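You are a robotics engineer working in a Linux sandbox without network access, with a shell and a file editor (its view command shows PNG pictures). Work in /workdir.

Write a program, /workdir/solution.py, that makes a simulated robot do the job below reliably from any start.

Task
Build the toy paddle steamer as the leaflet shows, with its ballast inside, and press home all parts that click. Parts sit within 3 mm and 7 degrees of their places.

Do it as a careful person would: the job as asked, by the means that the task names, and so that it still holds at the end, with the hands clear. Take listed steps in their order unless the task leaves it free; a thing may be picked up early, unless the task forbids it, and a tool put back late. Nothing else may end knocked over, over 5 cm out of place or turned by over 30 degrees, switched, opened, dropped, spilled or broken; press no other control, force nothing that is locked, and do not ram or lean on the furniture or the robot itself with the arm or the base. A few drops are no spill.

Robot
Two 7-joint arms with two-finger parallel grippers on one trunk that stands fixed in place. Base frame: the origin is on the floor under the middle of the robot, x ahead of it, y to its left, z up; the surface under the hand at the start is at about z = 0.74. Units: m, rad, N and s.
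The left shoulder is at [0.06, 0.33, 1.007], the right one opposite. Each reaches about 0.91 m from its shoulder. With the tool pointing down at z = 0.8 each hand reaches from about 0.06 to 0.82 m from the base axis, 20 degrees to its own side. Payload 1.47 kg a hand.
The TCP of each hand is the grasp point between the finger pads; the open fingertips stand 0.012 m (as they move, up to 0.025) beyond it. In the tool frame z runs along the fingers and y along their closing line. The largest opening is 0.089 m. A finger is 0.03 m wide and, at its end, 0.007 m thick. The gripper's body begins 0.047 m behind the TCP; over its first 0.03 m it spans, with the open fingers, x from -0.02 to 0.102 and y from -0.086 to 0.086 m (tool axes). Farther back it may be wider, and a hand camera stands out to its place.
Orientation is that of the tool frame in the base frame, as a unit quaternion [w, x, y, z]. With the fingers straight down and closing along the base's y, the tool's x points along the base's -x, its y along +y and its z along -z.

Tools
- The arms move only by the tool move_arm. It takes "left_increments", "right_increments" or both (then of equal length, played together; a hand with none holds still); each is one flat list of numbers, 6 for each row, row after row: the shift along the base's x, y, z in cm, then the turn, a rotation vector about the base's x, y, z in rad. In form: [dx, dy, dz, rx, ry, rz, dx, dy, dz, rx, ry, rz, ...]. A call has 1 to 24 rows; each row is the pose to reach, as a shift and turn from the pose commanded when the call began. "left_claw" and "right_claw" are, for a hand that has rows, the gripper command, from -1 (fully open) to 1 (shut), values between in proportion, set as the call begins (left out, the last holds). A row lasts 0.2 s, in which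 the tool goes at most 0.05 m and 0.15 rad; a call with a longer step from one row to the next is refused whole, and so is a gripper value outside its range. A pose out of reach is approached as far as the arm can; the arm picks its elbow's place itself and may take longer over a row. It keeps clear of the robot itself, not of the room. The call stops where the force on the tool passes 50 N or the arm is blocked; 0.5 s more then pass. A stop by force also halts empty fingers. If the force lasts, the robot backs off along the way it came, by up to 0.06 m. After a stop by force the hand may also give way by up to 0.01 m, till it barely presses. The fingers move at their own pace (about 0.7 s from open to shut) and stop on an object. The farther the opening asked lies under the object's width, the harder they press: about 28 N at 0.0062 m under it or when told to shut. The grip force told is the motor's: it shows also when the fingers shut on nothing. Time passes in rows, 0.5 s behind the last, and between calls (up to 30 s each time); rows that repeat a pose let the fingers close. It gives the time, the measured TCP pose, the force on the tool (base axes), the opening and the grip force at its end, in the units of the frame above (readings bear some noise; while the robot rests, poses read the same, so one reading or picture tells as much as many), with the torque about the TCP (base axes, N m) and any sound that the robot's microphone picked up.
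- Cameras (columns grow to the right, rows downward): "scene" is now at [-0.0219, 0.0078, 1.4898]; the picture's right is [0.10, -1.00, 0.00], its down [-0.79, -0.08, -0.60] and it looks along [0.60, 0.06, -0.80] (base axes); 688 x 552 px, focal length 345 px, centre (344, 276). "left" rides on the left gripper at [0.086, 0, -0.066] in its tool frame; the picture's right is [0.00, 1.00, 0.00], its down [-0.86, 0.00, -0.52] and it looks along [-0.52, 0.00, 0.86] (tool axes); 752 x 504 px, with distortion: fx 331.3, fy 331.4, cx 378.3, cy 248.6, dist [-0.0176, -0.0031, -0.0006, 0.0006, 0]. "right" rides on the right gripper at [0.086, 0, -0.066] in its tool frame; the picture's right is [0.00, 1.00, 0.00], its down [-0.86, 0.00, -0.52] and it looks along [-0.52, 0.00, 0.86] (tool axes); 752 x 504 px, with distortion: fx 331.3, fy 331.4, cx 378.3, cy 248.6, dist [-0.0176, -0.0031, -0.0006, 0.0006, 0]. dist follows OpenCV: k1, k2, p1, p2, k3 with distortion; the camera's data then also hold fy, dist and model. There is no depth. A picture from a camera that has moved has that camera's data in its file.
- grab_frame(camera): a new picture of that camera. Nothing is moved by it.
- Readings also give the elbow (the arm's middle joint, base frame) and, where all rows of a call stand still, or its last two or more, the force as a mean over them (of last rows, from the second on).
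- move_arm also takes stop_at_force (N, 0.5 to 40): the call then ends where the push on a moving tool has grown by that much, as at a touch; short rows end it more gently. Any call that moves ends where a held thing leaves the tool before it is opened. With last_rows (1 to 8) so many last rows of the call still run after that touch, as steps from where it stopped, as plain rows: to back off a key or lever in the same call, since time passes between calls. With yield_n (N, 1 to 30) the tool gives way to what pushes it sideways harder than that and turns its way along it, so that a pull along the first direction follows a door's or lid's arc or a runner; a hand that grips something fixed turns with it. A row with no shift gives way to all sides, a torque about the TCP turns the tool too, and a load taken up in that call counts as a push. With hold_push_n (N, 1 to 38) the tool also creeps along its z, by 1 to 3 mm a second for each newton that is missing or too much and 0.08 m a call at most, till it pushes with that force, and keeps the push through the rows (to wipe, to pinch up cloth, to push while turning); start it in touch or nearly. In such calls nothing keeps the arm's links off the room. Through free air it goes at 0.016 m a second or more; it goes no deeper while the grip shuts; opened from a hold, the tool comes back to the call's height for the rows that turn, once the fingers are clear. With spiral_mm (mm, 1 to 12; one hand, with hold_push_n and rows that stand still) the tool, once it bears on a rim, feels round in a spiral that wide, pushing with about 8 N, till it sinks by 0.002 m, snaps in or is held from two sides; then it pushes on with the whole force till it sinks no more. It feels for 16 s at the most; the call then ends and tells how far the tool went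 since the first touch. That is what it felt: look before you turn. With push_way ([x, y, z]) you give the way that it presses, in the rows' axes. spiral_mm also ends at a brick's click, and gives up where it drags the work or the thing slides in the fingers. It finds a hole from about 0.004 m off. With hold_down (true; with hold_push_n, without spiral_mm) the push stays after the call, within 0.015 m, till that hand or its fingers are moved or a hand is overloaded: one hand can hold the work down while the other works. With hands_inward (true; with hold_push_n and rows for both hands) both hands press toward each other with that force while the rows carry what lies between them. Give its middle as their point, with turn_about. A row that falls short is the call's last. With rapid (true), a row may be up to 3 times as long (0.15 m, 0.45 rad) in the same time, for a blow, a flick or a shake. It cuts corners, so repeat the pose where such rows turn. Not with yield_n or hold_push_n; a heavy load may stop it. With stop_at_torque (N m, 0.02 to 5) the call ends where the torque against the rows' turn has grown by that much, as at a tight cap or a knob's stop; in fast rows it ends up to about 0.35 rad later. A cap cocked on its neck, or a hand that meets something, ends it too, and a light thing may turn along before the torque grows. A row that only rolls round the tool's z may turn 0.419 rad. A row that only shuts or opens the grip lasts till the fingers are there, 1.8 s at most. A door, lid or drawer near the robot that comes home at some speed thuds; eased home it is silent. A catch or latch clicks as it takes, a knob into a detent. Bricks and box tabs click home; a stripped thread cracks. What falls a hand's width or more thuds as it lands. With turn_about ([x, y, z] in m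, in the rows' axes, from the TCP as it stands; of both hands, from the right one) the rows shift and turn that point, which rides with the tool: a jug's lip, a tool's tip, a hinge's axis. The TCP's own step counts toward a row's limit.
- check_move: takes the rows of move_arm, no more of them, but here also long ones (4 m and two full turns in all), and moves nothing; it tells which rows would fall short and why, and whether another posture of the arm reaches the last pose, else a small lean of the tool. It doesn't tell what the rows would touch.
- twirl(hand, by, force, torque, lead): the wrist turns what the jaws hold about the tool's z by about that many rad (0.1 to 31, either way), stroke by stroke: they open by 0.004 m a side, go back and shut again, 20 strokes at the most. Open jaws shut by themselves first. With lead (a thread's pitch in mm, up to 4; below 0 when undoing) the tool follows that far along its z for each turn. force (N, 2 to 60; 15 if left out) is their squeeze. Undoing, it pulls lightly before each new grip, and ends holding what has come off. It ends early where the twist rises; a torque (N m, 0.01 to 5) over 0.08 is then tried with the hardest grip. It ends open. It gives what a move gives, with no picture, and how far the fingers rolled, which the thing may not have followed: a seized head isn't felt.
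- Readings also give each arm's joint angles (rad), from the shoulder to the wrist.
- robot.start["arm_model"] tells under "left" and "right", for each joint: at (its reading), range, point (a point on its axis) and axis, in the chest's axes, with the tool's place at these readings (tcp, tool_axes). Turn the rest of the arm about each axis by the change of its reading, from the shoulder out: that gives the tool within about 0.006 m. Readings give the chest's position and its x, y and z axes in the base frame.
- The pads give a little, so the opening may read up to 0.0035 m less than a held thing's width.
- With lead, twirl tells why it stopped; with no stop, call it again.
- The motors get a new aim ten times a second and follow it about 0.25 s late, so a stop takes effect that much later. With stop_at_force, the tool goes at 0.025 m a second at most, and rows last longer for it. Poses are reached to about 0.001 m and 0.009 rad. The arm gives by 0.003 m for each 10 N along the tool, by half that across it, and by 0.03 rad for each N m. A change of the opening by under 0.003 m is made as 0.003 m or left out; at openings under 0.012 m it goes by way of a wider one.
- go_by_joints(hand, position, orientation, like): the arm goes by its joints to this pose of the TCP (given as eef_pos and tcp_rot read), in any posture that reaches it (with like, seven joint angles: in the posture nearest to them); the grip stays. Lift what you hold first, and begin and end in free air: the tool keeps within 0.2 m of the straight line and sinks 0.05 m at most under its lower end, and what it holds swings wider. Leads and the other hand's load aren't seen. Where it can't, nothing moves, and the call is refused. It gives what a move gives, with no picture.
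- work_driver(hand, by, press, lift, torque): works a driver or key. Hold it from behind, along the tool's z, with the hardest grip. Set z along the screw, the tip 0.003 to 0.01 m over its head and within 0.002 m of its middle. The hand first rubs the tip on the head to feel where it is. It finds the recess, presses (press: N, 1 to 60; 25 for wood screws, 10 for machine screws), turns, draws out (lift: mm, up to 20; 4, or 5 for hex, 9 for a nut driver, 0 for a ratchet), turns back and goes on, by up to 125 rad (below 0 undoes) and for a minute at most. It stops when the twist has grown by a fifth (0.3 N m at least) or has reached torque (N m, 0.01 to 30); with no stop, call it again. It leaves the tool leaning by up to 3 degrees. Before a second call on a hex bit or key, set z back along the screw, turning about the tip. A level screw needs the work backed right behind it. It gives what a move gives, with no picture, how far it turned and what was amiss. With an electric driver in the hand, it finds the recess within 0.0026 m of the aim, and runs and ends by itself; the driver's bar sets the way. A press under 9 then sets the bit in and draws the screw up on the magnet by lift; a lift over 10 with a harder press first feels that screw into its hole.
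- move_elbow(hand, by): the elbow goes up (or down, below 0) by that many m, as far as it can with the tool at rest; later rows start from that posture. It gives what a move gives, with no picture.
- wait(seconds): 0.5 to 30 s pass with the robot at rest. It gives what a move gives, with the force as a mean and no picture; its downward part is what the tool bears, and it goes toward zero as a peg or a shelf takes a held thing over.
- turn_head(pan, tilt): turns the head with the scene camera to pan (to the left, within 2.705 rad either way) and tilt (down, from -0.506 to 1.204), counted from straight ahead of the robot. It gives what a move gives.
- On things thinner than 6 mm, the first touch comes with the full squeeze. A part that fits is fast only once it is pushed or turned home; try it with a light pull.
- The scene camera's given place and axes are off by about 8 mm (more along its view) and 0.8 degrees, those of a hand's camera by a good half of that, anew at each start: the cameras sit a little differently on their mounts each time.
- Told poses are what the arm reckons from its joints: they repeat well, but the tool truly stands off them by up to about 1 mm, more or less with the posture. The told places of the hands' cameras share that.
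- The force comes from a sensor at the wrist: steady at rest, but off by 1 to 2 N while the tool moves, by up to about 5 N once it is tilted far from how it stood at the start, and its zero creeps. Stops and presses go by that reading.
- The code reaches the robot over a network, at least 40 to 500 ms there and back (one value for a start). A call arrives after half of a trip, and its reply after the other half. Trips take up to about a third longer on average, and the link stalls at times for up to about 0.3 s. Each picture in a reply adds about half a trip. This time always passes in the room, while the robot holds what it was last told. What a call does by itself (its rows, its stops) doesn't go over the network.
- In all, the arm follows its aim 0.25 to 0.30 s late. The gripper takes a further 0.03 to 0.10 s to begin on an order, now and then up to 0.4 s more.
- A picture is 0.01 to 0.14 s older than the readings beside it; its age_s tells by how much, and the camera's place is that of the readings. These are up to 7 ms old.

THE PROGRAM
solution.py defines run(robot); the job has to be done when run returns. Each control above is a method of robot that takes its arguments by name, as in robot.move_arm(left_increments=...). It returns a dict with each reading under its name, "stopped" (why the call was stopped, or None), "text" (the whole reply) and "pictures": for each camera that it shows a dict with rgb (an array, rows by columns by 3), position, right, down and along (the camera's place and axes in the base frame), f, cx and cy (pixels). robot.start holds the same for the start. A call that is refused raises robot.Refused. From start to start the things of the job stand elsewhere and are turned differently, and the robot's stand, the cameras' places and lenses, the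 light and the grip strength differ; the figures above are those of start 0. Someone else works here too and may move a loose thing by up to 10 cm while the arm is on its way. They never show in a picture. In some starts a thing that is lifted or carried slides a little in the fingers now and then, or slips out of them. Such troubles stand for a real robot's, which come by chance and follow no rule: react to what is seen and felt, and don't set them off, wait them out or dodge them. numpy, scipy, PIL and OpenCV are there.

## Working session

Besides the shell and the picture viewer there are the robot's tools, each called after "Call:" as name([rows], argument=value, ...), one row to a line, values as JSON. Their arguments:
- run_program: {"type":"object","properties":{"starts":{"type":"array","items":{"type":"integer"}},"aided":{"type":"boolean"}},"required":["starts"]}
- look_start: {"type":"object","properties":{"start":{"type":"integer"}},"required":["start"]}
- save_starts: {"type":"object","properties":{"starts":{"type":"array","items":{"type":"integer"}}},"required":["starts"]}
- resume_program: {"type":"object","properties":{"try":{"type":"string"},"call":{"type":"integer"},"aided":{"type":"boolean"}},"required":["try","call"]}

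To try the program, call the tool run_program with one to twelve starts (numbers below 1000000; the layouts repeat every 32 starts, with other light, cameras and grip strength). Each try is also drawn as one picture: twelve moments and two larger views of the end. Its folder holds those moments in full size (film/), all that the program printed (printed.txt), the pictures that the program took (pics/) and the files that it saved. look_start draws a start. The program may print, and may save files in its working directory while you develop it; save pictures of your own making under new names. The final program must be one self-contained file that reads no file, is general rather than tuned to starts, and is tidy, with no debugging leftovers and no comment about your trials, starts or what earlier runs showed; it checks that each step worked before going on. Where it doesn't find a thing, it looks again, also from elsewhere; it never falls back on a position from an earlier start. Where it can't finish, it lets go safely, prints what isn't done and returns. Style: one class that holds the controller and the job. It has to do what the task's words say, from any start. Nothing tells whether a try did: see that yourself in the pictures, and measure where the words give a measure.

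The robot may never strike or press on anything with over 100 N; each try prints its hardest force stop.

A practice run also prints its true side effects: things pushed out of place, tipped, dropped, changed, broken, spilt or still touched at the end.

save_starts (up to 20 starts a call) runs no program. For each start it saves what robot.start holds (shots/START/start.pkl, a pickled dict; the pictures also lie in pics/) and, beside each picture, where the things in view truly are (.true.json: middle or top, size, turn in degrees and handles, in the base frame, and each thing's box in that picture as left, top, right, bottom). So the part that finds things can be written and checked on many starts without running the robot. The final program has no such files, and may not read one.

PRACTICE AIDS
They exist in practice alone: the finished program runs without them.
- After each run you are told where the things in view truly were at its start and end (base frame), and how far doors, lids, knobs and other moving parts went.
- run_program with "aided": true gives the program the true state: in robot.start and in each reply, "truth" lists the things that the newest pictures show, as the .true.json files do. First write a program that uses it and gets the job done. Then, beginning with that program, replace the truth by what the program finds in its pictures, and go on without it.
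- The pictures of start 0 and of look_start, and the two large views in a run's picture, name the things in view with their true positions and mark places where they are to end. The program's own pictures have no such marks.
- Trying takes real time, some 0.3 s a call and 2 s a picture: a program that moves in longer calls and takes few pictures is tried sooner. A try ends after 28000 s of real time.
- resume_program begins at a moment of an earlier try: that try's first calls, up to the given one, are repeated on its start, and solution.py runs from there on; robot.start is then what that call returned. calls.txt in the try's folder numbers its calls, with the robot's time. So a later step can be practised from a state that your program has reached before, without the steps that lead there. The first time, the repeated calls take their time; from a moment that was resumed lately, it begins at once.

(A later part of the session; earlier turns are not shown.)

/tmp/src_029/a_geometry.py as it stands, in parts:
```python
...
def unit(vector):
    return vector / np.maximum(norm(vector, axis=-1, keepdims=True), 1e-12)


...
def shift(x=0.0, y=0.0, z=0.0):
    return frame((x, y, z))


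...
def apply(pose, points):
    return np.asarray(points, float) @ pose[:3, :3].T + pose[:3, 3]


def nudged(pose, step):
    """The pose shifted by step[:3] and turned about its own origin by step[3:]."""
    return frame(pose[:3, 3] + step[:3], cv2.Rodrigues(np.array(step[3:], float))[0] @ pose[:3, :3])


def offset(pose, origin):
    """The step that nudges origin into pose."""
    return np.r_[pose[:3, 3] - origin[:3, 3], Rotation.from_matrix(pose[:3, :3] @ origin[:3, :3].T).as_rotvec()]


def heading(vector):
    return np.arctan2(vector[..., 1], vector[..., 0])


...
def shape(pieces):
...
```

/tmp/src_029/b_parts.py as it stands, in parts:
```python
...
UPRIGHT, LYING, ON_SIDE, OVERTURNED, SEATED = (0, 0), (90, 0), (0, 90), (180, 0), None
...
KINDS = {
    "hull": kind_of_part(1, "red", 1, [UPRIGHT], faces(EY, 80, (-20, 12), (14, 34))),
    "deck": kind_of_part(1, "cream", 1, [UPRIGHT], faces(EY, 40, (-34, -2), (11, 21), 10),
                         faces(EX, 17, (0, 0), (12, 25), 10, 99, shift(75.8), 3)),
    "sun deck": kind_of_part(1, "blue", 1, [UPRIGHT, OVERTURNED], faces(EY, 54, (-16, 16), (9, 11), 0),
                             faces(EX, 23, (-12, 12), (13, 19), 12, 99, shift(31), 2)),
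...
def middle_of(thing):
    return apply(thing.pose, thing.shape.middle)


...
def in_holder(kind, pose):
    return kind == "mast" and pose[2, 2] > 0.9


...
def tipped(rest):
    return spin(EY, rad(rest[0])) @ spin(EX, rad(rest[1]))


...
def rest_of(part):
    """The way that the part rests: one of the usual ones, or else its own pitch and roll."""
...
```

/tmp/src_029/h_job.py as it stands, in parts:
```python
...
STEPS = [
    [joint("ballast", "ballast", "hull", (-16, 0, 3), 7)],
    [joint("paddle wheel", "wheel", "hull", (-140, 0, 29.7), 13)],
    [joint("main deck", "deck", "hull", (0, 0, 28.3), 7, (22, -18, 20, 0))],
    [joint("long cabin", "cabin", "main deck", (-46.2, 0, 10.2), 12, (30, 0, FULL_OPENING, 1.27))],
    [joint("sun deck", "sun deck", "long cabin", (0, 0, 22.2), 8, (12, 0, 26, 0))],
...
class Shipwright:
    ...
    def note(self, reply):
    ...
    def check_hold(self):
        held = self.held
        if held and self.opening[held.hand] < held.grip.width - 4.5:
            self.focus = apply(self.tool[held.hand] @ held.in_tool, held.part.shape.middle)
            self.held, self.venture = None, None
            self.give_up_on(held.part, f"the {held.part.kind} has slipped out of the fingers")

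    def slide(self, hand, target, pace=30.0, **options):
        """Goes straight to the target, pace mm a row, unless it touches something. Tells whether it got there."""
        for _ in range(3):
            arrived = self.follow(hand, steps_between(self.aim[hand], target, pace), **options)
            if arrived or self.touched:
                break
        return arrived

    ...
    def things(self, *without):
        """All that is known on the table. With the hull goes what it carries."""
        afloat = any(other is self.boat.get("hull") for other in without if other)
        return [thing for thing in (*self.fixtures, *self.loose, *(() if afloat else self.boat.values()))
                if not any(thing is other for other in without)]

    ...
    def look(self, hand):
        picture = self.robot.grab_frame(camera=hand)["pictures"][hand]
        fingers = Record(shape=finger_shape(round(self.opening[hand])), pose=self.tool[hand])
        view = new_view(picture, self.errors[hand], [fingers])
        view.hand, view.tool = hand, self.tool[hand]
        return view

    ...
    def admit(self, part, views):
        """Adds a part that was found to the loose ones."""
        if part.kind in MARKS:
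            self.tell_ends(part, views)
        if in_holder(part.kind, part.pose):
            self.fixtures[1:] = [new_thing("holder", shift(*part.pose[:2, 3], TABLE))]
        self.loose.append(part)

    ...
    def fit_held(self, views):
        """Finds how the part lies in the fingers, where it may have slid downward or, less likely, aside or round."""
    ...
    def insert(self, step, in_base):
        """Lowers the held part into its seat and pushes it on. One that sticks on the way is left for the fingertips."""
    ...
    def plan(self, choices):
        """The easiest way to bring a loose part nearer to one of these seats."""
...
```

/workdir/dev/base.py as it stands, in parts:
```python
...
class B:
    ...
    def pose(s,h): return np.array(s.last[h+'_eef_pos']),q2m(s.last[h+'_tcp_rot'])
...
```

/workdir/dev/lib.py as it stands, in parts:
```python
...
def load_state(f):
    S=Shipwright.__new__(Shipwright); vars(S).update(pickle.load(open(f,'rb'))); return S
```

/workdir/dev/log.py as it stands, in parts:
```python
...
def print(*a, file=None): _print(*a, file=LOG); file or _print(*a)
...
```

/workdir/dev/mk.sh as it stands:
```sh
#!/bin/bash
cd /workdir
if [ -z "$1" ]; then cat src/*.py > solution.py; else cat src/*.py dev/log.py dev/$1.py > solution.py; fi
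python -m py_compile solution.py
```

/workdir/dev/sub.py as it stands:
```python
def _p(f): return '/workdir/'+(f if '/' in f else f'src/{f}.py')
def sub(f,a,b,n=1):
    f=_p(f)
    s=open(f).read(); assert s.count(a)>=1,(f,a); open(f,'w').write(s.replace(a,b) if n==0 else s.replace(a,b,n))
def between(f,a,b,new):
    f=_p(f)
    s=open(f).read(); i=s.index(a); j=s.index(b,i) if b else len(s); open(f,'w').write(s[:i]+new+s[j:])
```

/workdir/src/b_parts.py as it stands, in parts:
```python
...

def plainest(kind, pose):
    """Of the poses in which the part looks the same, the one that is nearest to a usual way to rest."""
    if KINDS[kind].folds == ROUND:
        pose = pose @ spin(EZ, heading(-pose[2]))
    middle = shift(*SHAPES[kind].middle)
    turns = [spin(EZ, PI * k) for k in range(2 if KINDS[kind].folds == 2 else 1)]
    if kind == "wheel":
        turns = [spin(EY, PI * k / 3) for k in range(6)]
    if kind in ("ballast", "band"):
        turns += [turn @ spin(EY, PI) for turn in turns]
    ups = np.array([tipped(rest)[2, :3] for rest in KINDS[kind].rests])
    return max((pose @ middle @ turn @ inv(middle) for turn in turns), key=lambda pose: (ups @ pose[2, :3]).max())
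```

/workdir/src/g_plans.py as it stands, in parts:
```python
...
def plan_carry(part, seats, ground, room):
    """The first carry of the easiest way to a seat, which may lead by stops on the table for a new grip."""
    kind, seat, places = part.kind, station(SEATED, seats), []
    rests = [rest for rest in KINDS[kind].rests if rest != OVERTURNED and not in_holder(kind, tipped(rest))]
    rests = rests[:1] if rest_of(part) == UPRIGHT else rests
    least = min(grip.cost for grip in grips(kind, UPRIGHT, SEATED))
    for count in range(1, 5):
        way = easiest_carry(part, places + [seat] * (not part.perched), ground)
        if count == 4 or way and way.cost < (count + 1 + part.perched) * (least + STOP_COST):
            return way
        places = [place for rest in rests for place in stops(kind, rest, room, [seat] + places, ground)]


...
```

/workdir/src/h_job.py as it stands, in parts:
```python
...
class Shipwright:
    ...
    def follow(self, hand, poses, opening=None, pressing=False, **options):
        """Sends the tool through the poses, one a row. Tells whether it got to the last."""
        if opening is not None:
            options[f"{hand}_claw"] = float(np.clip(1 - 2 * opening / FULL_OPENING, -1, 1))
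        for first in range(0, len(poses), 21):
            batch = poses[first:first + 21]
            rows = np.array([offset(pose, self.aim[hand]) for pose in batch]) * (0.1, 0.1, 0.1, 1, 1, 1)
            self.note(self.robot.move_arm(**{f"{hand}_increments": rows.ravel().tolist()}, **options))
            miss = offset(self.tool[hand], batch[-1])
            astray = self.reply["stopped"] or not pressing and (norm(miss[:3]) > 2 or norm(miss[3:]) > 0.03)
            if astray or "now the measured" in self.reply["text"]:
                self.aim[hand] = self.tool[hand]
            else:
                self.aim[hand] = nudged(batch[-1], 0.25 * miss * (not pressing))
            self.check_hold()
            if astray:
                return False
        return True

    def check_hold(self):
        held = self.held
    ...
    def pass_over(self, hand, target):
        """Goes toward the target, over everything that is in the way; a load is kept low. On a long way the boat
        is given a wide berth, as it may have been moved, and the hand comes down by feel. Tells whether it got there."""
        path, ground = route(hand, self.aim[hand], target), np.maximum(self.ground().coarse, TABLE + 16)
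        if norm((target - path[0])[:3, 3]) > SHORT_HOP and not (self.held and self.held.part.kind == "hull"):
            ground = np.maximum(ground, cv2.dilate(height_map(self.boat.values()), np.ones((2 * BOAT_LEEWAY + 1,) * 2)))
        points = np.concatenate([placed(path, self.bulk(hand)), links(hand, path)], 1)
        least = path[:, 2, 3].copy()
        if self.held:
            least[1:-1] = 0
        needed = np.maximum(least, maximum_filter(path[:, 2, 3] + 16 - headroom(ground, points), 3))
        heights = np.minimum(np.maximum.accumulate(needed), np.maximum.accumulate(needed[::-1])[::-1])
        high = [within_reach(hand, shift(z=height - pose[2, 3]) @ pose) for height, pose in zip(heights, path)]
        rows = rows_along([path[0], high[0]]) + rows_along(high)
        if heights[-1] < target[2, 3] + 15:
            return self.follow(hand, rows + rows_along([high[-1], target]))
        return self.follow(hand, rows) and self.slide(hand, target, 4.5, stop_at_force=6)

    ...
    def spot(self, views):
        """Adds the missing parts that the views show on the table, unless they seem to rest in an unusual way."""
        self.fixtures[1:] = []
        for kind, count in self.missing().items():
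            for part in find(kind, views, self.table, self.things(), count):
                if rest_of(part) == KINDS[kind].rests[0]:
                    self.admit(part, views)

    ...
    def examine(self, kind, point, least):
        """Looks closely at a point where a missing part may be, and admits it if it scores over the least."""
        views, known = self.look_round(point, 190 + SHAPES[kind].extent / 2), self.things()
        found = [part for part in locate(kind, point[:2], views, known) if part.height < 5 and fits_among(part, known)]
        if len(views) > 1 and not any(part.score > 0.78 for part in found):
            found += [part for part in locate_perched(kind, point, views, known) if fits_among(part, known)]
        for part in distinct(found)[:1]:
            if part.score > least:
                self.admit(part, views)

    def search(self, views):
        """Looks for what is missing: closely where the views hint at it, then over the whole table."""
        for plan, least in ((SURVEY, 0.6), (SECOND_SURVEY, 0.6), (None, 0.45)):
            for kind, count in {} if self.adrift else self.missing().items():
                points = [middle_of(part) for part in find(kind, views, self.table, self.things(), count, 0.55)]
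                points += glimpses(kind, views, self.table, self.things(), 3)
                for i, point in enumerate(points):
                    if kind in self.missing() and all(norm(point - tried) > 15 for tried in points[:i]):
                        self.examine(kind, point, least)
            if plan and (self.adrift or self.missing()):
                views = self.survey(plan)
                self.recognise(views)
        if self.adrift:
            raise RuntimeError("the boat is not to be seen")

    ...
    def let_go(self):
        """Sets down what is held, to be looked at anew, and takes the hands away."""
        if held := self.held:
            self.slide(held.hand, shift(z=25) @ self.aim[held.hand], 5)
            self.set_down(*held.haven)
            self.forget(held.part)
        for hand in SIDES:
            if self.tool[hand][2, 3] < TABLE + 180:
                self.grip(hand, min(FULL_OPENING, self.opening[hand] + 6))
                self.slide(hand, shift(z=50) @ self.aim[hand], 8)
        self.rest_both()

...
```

```bash
cd /workdir && sed -n 52,60p runs/026_start10/log.txt | cut -c1-220; echo; sed -n 1,5p runs/026_start35/log.txt | cut -c1-220; echo; sed -n 145,153p runs/026_start35/log.txt | cut -c1-220; echo; sed -n 55,62p runs/026_start2/log.txt | cut -c1-220; grep -h "now the measured\|fall short\|fell short\|reach" runs/02[0-9]*/log.txt | grep -v "^  things" | cut -c1-260 | sed 's/\[[0-9]*\]//' | sort | uniq -c | sort -rn | head
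```

```text
  boat [ 0.2 -0.3 -0.9  0.1 -0.  -0. ] 0.75
  [206] F4 stop [ 1.1 -0.5  1.9  0.2 -0.  -0.1] f [-0.8 -1.1  2.9] open -0.2 [1.  2.  0.9 0.6 0.9]
      [208] move_arm  snap
  push grip CLICK 9/2@1.4 13/2@0.5 3/2@0.5
== [211] funnel -> (0, 0) left cost 6.6 w21.1 tilt 60/30 at [ 718. -131.] clock 493.2 real 849
      [215] astray left [-15.5  45.1  17.2  -2.1  19.8   1.1] [ 0.7  0.9 -0.1  1.3 -0.8  0.6  1.4]
      [218] astray left [-1.1 -0.8 -1.6 -0.  -0.  -0.3] [ 0.9  1.1 -0.4  1.1 -1.2  0.5  2. ]
  picked [ 0.2 -0.7 -0. ] score 0.89 open -0.2 [-0.4  1.1 -1.2  0.5  2. ]
  held [-0.2 -0.5 -0.4 -0.  -0.2  0.1] 0.60 other 0.67 [-6.  -0.5  4.7  0.  -0.   0.1]

cwd /workdir/runs/026_start35 35
      [1] astray right [  -1.2   94.6  -15.3    0.     0.3 -111.2] [ 2.3 -1.9 -0.5  1.9 -1.5  2.6 -3.1]
      [2] astray right [  -2.4   92.4  -14.4    0.2    0.1 -111.5] [ 2.3 -1.9 -0.5  1.9 -1.5  2.6 -3.1]
      [2] UNWIND right [ 2.3 -1.9 -0.5  1.9 -1.5  2.6 -3.1]
errors [-5.7 -5.4  0.3  0.7 -6.5  1.7 -0.9  0.4 -0.6  0.2] [-4.9  2.7  3.7 -0.8  2.2 -1.2  7.6 -1.3  0.9 -0.5]

  push grip none -0/1@4.3 0/1@1.3 0/1@-2.5 0/1@-2.3
  push grip none 0/1@-1.3 4/2@-1.4 7/2@-1.4 1/1@-1.3
  boat [ 0.5  0.6 -0.2 -0.  -0.1 -0.1] 0.75
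  sits mast 1 [-0.1  0.2 -0.3 -0.3  0.1 -0. ] 0.75 other 0.81 [ 0.5  1.   2.9 -1.   0.8 -0. ]
== [503] lamp -> mast lamp left cost 1.2 w16 tilt 0/0 at [ 515. -160.] clock 941.7 real 1374
      [507] astray left [-1.7 38.6 25.9 -0.1 -0.1  3.8] [ 0.5  0.7  0.4  1.4 -0.3  1.1  0.2]
      [508] astray left [-1.   0.7 -2.3  0.2 -0.1  0.2] [ 0.6  0.9  0.4  1.2 -0.3  1.1  0.2]
  picked [-0.8  1.   0. ] score 0.79 open -0.3 [ 0.4  1.2 -0.4  1.1  0.2]
  held [ 0.6  0.5  0.4  0.  -0.  -0. ] 0.69 other 0.73 [-0.4  0.5  1.4 -0.  -0.  -0. ]

  recognised; adrift False missing {'funnel': 1}
  examine funnel at [784.  52. 750.] found 0.93 at [784.  52. 750.] rest (90, 0) perched False
  things wheelhouse:0.75 roof:0.70 ring:0.84 lamp:0.86 mast:0.72 band:0.83 band:0.76 barrel:0.78 barrel:0.73 funnel:0.93 missing {} hull [602.9 102.2] -70 reach [643.1]
== [217] funnel -> fore funnel left cost 4.7 w21.1 tilt 60/30 at [784.  52.] clock 466.2 real 736
      [224] astray left [ 5.6 -0.  14.  -0.1 -1.2  0. ] [-0.2  1.2  0.7  1.3  1.1  0.2 -2.1]
      [225] move_arm stopped in row 6 (left hand): the arm was blocked (forearm on something outside) 
Setback: the fingers met something over the funnel.
  boat [ 0.2 -0.6 -0.1 -0.   0.   0.2] 0.66
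```

```bash
cd /workdir && cp solution.py /tmp/sol_keep.py && cat > solution.py <<'E'
import numpy as np
def run(robot):
    def mv(tag, rows, **k):
        r = robot.move_arm(left_increments=[float(v) for row in rows for v in row], **k)
        t = r["text"].strip().split("\n")
        extra = [l for l in t if not any(l.startswith(p) for p in ("left_", "right_", "chest", "head", "clock"))]
        print(tag, np.round(np.array(r["left_eef_pos"]) * 1000, 1), np.round(r["left_force"], 1), r["stopped"], "|", " / ".join(extra)[:400].replace("truth", ""))
        return r
    r = mv("out", [(4.5 * (i + 1), 0, 0, 0, 0, 0) for i in range(7)])
    print(list(r))
    for i in range(14):
        r = mv("step", [(0.6, 0, 0, 0, 0, 0)] * 2)
    mv("back", [(-2, 0, 0, 0, 0, 0), (-4, 0, 0, 0, 0, 0)])
    mv("far", [(4, 0, 0, 0, 0, 0), (7, 0, 0, 0, 0, 0)])
    mv("back", [(-2, 0, 0, 0, 0, 0), (-4, 0, 0, 0, 0, 0)])
E
grep -rh "measured" runs/00[0-9]*/printed.txt 2>/dev/null | cut -c1-250 | sort | uniq -c | sort -rn | head -8
```

```text
      1 stopped stopped in row 9 (right hand): the arm was blocked; the commanded pose is now the measured one
      1 stopped stopped in row 8 (right hand): the arm was blocked; the commanded pose is now the measured one
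      1 stopped stopped in row 7 (right hand): the arm was blocked; the commanded pose is now the measured one
```

Call:
run_program(starts=[0], aided=true)

```text
start 0: the program ran to its end; ended at 24 s after 18 calls; force stops 0; side effects: none; picture: runs/030_start0/film.png
truly, at the start (base frame, m): toy hull middle [0.56, 0.038, 0.76], turned -95.0 degrees; ballast block middle [0.562, 0.28, 0.748], turned -125.0 degrees; paddle wheel middle [0.43, 0.291, 0.762], turned -73.0 degrees; funnel band middle [0.382, -0.078, 0.747], turned -102.0 degrees; funnel band middle [0.596, -0.212, 0.747], turned -72.0 degrees; toy mast middle [0.699, -0.317, 0.781], turned -65.0 degrees; life ring middle [0.661, -0.219, 0.744], turned 84.0 degrees; main deck middle [0.769, 0.44, 0.753], turned -4.0 degrees; long cabin middle [0.51, 0.52, 0.755], turned 21.0 degrees; sun deck middle [0.405, 0.46, 0.752], turned -85.0 degrees; wheelhouse middle [0.684, 0.255, 0.753], turned 125.0 degrees; wheelhouse roof middle [0.673, 0.079, 0.747], turned -127.0 degrees; toy funnel middle [0.454, 0.143, 0.75], turned -154.0 degrees; toy barrel middle [0.482, -0.318, 0.749], turned -175.0 degrees; toy funnel middle [0.414, -0.375, 0.75], turned -157.0 degrees; toy barrel middle [0.702, -0.047, 0.749], turned 122.0 degrees
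truly, at the end (base frame, m): toy hull middle [0.56, 0.038, 0.76], turned -95.0 degrees; ballast block middle [0.562, 0.28, 0.748], turned -125.0 degrees; paddle wheel middle [0.43, 0.291, 0.762], turned -73.0 degrees; funnel band middle [0.382, -0.078, 0.747], turned -102.0 degrees; funnel band middle [0.596, -0.212, 0.747], turned -72.0 degrees; toy mast middle [0.699, -0.317, 0.781], turned -65.0 degrees; life ring middle [0.661, -0.219, 0.744], turned 84.0 degrees; main deck middle [0.769, 0.44, 0.753], turned -4.0 degrees; long cabin middle [0.51, 0.52, 0.755], turned 21.0 degrees; sun deck middle [0.405, 0.46, 0.752], turned -85.0 degrees; wheelhouse middle [0.684, 0.255, 0.753], turned 125.0 degrees; wheelhouse roof middle [0.673, 0.079, 0.747], turned -127.0 degrees; toy funnel middle [0.454, 0.143, 0.75], turned -154.0 degrees; toy barrel middle [0.482, -0.318, 0.749], turned -175.0 degrees; toy funnel middle [0.414, -0.375, 0.75], turned -157.0 degrees; toy barrel middle [0.702, -0.047, 0.749], turned 122.0 degrees
(row 1: the arm is stretched; short by 0.006 m and 0.0 rad) / left joints allow a turn about the tool's z of: [0.0, -6.109]
step [ 708.5  202.  1044.8] [ 0.1  0.  -0.1] None | left hand out of reach, approached as far as the arm can: row 1 (row 1: the arm is stretched; short by 0.005 m and 0.0 rad) / left joints allow a turn about the tool's z of: [0.0, -6.109]
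step [ 708.5  201.8 1044.3] [ 0.1 -0.1 -0.1] None | left hand out of reach, approached as far as the arm can: row 1 (row 1: the arm is stretched; short by 0.006 m and 0.0 rad) / left joints allow a turn about the tool's z of: [0.0, -6.109]
step [ 709.5  201.9 1043. ] [ 0.2  0.5 -0.2] None | left hand out of reach, approached as far as the arm can: row 1 (row 1: the arm is stretched; short by 0.006 m and 0.0 rad) / left joints allow a turn about the tool's z of: [0.0, -6.109]
step [ 709.4  202.  1043.3] [-0.1  0.   0.1] None | left hand out of reach, approached as far as the arm can: row 1 (row 1: the arm is stretched; short by 0.006 m and 0.0 rad) / left joints allow a turn about the tool's z of: [0.0, -6.109]
step [ 710.1  202.4 1042.4] [ 0.   0.1 -0.1] None | left hand out of reach, approached as far as the arm can: row 1 (row 1: the arm is stretched; short by 0.006 m and 0.0 rad) / left joints allow a turn about the tool's z of: [0.0, -6.109]
step [ 710.1  202.6 1041.4] [0.1 0.3 0.1] None | left hand out of reach, approached as far as the arm can: row 1 (row 1: the arm is stretched; short by 0.006 m and 0.0 rad) / left joints allow a turn about the tool's z of: [0.0, -6.109]
step [ 711.3  202.5 1041.8] [0.1 0.3 0.1] None | left hand out of reach, approached as far as the arm can: row 1 (row 1: the arm is stretched; short by 0.006 m and 0.0 rad) / left joints allow a turn about the tool's z of: [0.0, -6.109]
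step [ 711.2  203.3 1041.3] [0. 0. 0.] None | left hand out of reach, approached as far as the arm can: row 1 (row 1: the arm is stretched; short by 0.006 m and 0.0 rad) / left joints allow a turn about the tool's z of: [0.0, -6.109]
back [ 671.4  203.3 1042. ] [-0.2  0.3  0.4] None | left joints allow a turn about the tool's z of: [0.0, -6.283]
far [ 712.   203.5 1040.2] [ 0.2  0.  -0.3] None | left hand out of reach, approached as far as the arm can: row 2 (row 2: the arm is stretched; short by 0.03 m and 0.0 rad) / left joints allow a turn about the tool's z of: [0.0, -6.109]
back [ 672.4  203.6 1041.1] [-0.3  0.1  0.7] None | left joints allow a turn about the tool's z of: [0.175, -6.283]
```

```bash
cd /workdir && python - <<'E'
import sys; sys.path.insert(0,'dev')
from sub import *
between('h_job','''            rows = np.array([offset(pose, self.aim[hand])''','''            self.check_hold()
            if astray''','''            rows = np.array([offset(pose, self.aim[hand]) for pose in batch]) * (0.1, 0.1, 0.1, 1, 1, 1)
            before = self.force[hand]
            self.note(self.robot.move_arm(**{f"{hand}_increments": rows.ravel().tolist()}, **options))
            miss, stopped, text = offset(self.tool[hand], batch[-1]), self.reply["stopped"], self.reply["text"]
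            astray = not pressing and (norm(miss[:3]) > 2 or norm(miss[3:]) > 0.03)
            short = astray and "out of reach" in text
            if astray and not short and not stopped:
                self.touched = (self.force[hand] - before) @ unit(miss[:3]) > 2 + 3 * norm(rows[-1, 3:])
            # The robot gives up its aim at a stop or out of reach, but not where something only holds the tool back.
            if stopped or short or "now the measured" in text or astray and not self.touched and norm(miss) > 6:
                self.aim[hand] = self.tool[hand]
            else:
                self.aim[hand] = nudged(batch[-1], 0.25 * miss * (not pressing and not self.touched))
''')
sub('h_job','''            if astray:
                return False''','''            if astray or stopped:
                return False''')
sub('h_job','if heights[-1] < target[2, 3] + 15:','if heights[-1] < target[2, 3] + (2 if self.held else 15):')
sub('h_job','''            self.slide(held.hand, shift(z=25) @ self.aim[held.hand], 5)
''','''            self.slide(held.hand, shift(z=25) @ self.aim[held.hand], 5)
            self.fit_held([self.look(held.hand)])
''')
sub('g_plans','''    rests = [rest for rest in KINDS[kind].rests if rest != OVERTURNED and not in_holder(kind, tipped(rest))]
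''','''    rests = [rest for rest in KINDS[kind].rests if rest != OVERTURNED or rest == rest_of(part)]
    rests = [rest for rest in rests if not in_holder(kind, tipped(rest))]
''')
E
grep -n "def unit" -A4 src/a_geometry.py; grep -n "def offset" -A6 src/a_geometry.py; cat dev/lib.py; cat dev/x.py; python dev/an.py 029_start98 029_start41 | cut -c1-200; ls runs/029_start98/state*
```

```text
23:def unit(vector):
24-    return vector / np.maximum(norm(vector, axis=-1, keepdims=True), 1e-12)
25-
26-
27-def frame(place=(0, 0, 0), rotation=np.eye(3)):
54:def offset(pose, origin):
55-    """The step that nudges origin into pose."""
56-    return np.r_[pose[:3, 3] - origin[:3, 3], Rotation.from_matrix(pose[:3, :3] @ origin[:3, :3].T).as_rotvec()]
57-
58-
59-def heading(vector):
60-    return np.arctan2(vector[..., 1], vector[..., 0])
import glob,pickle,json,sys,os,time
for f in sorted(glob.glob('/workdir/src/[a-h]_*.py')): exec(compile(open(f).read(),f,'exec'))
NAMES={'toy hull':'hull','ballast block':'ballast','paddle wheel':'wheel','funnel band':'band','toy mast':'mast','life ring':'ring','main deck':'deck','long cabin':'cabin','sun deck':'sun deck','wheelhouse':'wheelhouse','wheelhouse roof':'roof','toy funnel':'funnel','toy barrel':'barrel'}
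def q2m(q): return Rotation.from_quat([q[1],q[2],q[3],q[0]]).as_matrix()
def truth_things(T):
    out=[]
    for t in T:
        k=NAMES.get(t['name'])
        if not k: continue
        c=np.array(t['centre'])*1000; S=SHAPES[k]; R=spin(EZ,rad(t['yaw']))
        if k=='funnel': R=R@spin(EY,PI/2)
        if k=='barrel': R=R@spin(EZ,PI)@spin(EY,PI/2)
        P=shift(*c)@R@shift(*-S.middle)
        if k!='mast': P[2,3]+=740-apply(P,S.corners)[:,2].min()
        out.append(Record(kind=k,shape=S,pose=P))
    return out
def start_truth(s):
    T={}
    for c in ['scene','left','right']:
        for t in json.load(open(f'/workdir/shots/{s}/pics/000_{c}.true.json'))['things']: T[(t['name'],tuple(t['centre']))]=t
    return truth_things(T.values())
def draw(v,things,f=2,col=(255,255,255),others=None):
    im=cv2.resize(np.clip(v.image,0,255).astype(np.uint8)[:,:,::-1],None,fx=f,fy=f,interpolation=cv2.INTER_CUBIC)
    for t in things:
        X,_,_=visible_edges(v,t,things if others is None else others)
        if len(X):
            for u in (project(v,X)+.5)*f-.5: cv2.circle(im,(int(u[0]*16),int(u[1]*16)),10,col if t.kind not in('cabin','deck','mast','ballast') else (255,0,0),-1,cv2.LINE_AA,4)
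    return im
np.set_printoptions(suppress=True,linewidth=220,precision=2)
def load_dump(f,errors=None):
    d=pickle.load(open(f,'rb'))
    if d['picture']['rgb'].ndim<3: d['picture']['rgb']=cv2.imdecode(d['picture']['rgb'],1)
    v=new_view(d['picture'],d['errors'] if errors is None else errors[d['hand']],[Record(shape=finger_shape(round(d['opening'])),pose=d['tool'])])
    v.hand,v.tool,v.name=d['hand'],d['tool'],os.path.basename(f)[:-4]; v.things=[new_thing(k,p) for k,p in d['things']]; v.held=d.get('held')
    return v
def show(e): return (e*(1,1,1,1e3,1e3,1e3,1e3,1,1,1e3)).round(1)
def crop(v,things,focus,size=(500,400),f=4,flip=True):
    c=(project(v,focus[None])[0]*f).astype(int); im=np.pad(draw(v,things,f),((size[1],size[1]),(size[0],size[0]),(0,0)))
    a=im[c[1]+size[1]//2:c[1]+size[1]//2+size[1],c[0]+size[0]//2:c[0]+size[0]//2+size[0]]
    return np.ascontiguousarray(a[::-1,::-1] if flip else a)
def sheet(ims,cols,out='/tmp/m.png'):
    ims=list(ims)
    while len(ims)%cols: ims.append(ims[0]*0)
    cv2.imwrite(out,np.vstack([np.hstack(ims[i:i+cols]) for i in range(0,len(ims),cols)]))
def load_state(f):
    S=Shipwright.__new__(Shipwright); vars(S).update(pickle.load(open(f,'rb'))); return S
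# usage: x.py run state 'code' -> solution.py that loads the state and runs the code verbosely
import sys,pickle,glob,base64,zlib
run,call,code=sys.argv[1:4]
blob=base64.b64encode(zlib.compress(open(f'/workdir/runs/{run}/state{int(call):04d}.pkl','rb').read())).decode()
src=''.join(open(f).read() for f in sorted(glob.glob('/workdir/src/*.py')))+open('/workdir/dev/log.py').read()
src+=f'''
import base64, zlib
def run(robot):
    S = Shipwright(Spy(robot)); S.robot.n = {int(call)}
    state = pickle.loads(zlib.decompress(base64.b64decode({blob!r})))
    vars(S).update({{k: v for k, v in state.items() if k not in ("tool", "opening", "force", "joints")}})
    def verbose():
        f = S.follow
        def g(hand, poses, *a, **k):
            r = f(hand, poses, *a, **k); log("   ", S.robot.n, hand, len(poses), r, S.tool[hand][:3, 3].round(1), offset(S.tool[hand], poses[-1]) * DEG, S.force[hand], S.joints[hand], round(S.opening[hand], 1)); return r
        S.follow = g
    try: exec({code!r}, {{**globals(), **locals()}})
    except Exception: log(traceback.format_exc())
    flush(S, "last")
'''
open('/workdir/solution.py','w').write(src)
##### 029_start41 end 794 1865.5 2267 done 17 fast 10

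     examine mast at [612. 203. 760.] found 0.72 at [572. 209. 746.] rest (90, 0) perched True
     examine barrel at [720. -81. 748.] found 0.68 at [720. -81. 749.] rest (90, 0) perched False
== [156] cabin -> long cabin left cost 1.6 w47.2 tilt 0/0 at [542. 465.]
    Setback: the cabin is not where it was.
     examine cabin at [615. 398. 755.] found 0.94 at [615. 398. 755.] rest (0, 0) perched False
     examine mast at [391. -18. 760.] None
     examine mast at [424. 10. 784.] None
     examine mast at [401. 635. 760.] None
     examine mast at [ 901. -646. 760.] None
     examine mast at [902. 225. 868.] None
     examine mast at [ 589. -116. 784.] None
     examine mast at [ 581. -370. 781.] found 0.67 at [ 581. -370. 781.] rest (0, 0) perched False
== [568] barrel -> (90, 0) right cost 5.8 w18 tilt 0/0 at [ 540. -480.]
    Setback: the barrel has slipped out of the fingers.
     [591] move_arm thud
     examine barrel at [556. -38. 760.] None
     examine barrel at [788. 64. 760.] None
     examine barrel at [802. 23. 748.] None
     examine barrel at [ 718. -235. 749.] found 0.66 at [ 718. -235. 749.] rest (90, 0) perched False
##### 029_start98 end 460 1219.1 1252 done 5 fast 2
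== [78] wheel -> paddle wheel left cost 1.3 w27.6 tilt 20/25 at [525. 359.]
    #### harness drops wheel [531.8 330.7 795.2]
    Setback: the wheel has slipped out of the fingers.
     examine wheel at [535. 337. 760.] found 0.72 at [539. 338. 766.] rest (30, 0) perched True
== [121] wheel -> paddle wheel left cost 1.4 w27.6 tilt 20/25 at [515. 325.
    #### harness drops wheel [524.5 306. 797.1]
    Setback: the wheel has slipped out of the fingers.
     examine wheel at [520. 301. 762.] found 0.76 at [520. 301. 762.] rest (0, 0) perched False
== [169] deck -> main deck left cost 3.2 w40 tilt 0/0 at [752. 210.]
    #### harness drops deck [662.5 151.3 804.9]
    Setback: the deck has slipped out of the fingers.
     examine deck at [679. 164. 753.] found 0.81 at [679. 164. 753.] rest (0, 0) perched False
== [198] deck -> main deck left cost 2.6 w40 tilt 0/0 at [679. 164.]
    #### harness drops deck [663.2 154.2 821.9]
    Setback: the deck has slipped out of the fingers.
     examine deck at [667. 163. 753.] found 0.81 at [667. 163. 753.] rest (0, 0) perched False
== [252] cabin -> long cabin left cost 1.5 w47.2 tilt 20/20 at [582. 529.]
    #### harness drops cabin [567.7 349.6 795.8]
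    Setback: the cabin has slipped out of the fingers.
     examine cabin at [571. 343. 755.] found 0.87 at [571. 343. 755.] rest (0, 0) perched False
== [306] sun deck -> sun deck left cost 1.7 w54 tilt 10/10 at [454. 472.]
    #### harness drops sun deck [612.4 150.2 837.8]
    Setback: the sun deck has slipped out of the fingers.
     examine sun deck at [706. 188. 752.] found 0.77 at [705. 189. 752.] rest (180, 0) perched True
== [340] sun deck -> (-70, 0) left cost 8.4 w54 tilt 35/70 at [705. 189.]
    #### harness drops sun deck [686.3 252.7 806.2]
    Setback: the sun deck has slipped out of the fingers.
     examine sun deck at [711. 245. 748.] found 0.73 at [712. 245. 753.] rest (180, 0) perched True
    Setback: the sun deck cannot be gripped where it lies.
     examine sun deck at [691. 221. 748.] found 0.77 at [693. 221. 753.] rest (180, 0) perched True
    Setback: the sun deck cannot be gripped where it lies.
     examine sun deck at [694. 199. 748.] found 0.80 at [695. 199. 753.] rest (180, 0) perched True
    Setback: the sun deck cannot be gripped where it lies.
     examine sun deck at [694. 199. 748.] found 0.75 at [694. 198. 753.] rest (180, 0) perched True
    Setback: the sun deck cannot be gripped where it lies.
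    Not done: the sun deck is not fitted; the aft funnel is not fitted; the fore funnel is not fitted; the aft band is not fitted; the fore band is not fitted; the wheelhouse
runs/029_start98/state0047.pkl
runs/029_start98/state0078.pkl
runs/029_start98/state0106.pkl
runs/029_start98/state0121.pkl
runs/029_start98/state0149.pkl
runs/029_start98/state0169.pkl
runs/029_start98/state0198.pkl
runs/029_start98/state0228.pkl
runs/029_start98/state0252.pkl
runs/029_start98/state0281.pkl
runs/029_start98/state0306.pkl
runs/029_start98/state0340.pkl
runs/029_start98/state0371.pkl
runs/029_start98/state0396.pkl
runs/029_start98/state0421.pkl
runs/029_start98/state0448.pkl
```

```bash
cd /workdir && cat > /tmp/t.py <<'E'
exec(open('/workdir/dev/lib.py').read())
for n in (340,371,396,421,448):
    S=load_state(f'/workdir/runs/029_start98/state{n:04d}.pkl')
    p=[t for t in S.loose if t.kind=='sun deck'][0]
    t=time.time(); w=S.plan(STEPS[4])
    print(n,middle_of(p),np.degrees(heading(p.pose[:3,0])).round(),p.pose[2,:3],p.perched, w and (w.hand,w.rest,round(w.cost,1),apply(w.goal,p.shape.middle), np.degrees(heading(w.goal[:3,0])).round()),round(time.time()-t,1))
    if w and w.rest==OVERTURNED:
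        p.pose=w.goal; p.perched=False
        t=time.time(); w=S.plan(STEPS[4]); print('   then',w and (w.hand,w.rest,round(w.cost,1)),round(time.time()-t,1))
        p.perched=True
        t=time.time(); w=S.plan(STEPS[4]); print('   then perched',w and (w.hand,w.rest,round(w.cost,1)),round(time.time()-t,1))
E
python /tmp/t.py
```

```text
340 [705.38 188.84 751.94] 118.0 [ 0.09  0.   -1.  ] True ('left', (-70, 0), np.float64(8.4), array([650.  , 325.  , 789.98]), np.float64(90.0)) 0.9
371 [712.05 244.52 753.09] -162.0 [-0.09 -0.01 -1.  ] True ('left', (180, 0), np.float64(10.8), array([515. , 325. , 752.1]), np.float64(-165.0)) 2.6
   then ('right', (-70, 0), np.float64(7.8)) 0.6
   then perched ('right', (-70, 0), np.float64(7.8)) 0.7
396 [692.82 221.09 752.62] -162.0 [-0.09 -0.01 -1.  ] True ('left', (180, 0), np.float64(10.7), array([515. , 325. , 752.1]), np.float64(-165.0)) 2.5
   then ('right', (-70, 0), np.float64(7.8)) 0.7
   then perched ('right', (-70, 0), np.float64(7.8)) 0.7
421 [695.09 198.85 752.59] 18.0 [ 0.09  0.01 -1.  ] True ('left', (180, 0), np.float64(10.9), array([515. , 325. , 752.1]), np.float64(15.0)) 2.6
   then ('right', (70, 0), np.float64(8.0)) 1.0
   then perched ('right', (70, 0), np.float64(8.0)) 0.7
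448 [693.61 197.8  752.63] 18.0 [ 0.09  0.01 -1.  ] True ('left', (180, 0), np.float64(11.0), array([515. , 325. , 752.1]), np.float64(15.0)) 2.6
   then ('right', (70, 0), np.float64(8.1)) 0.7
   then perched ('right', (70, 0), np.float64(8.1)) 0.7
```

```bash
cd /workdir && python - <<'E'
import sys; sys.path.insert(0,'dev')
from sub import *
sub('h_job','self.things(), count, 0.55)]','self.things(), count, 0.35)]')
sub('h_job','''            if part.score > least:
                self.admit(part, views)''','''            if part.score > (min(least, 0.5) if as_laid_out(part) else least):
                self.admit(part, views)''')
sub('h_job','''                if rest_of(part) == KINDS[kind].rests[0]:
''','''                if as_laid_out(part):
''')
sub('b_parts','''def plainest(kind, pose):''','''def as_laid_out(part):
    """Whether the part rests on the table in its most usual way."""
    return not part.perched and rest_of(part) == KINDS[part.kind].rests[0]


def plainest(kind, pose):''')
E
dev/mk.sh drop && cp -r src /tmp/src_031
```

```text
(no output)
```

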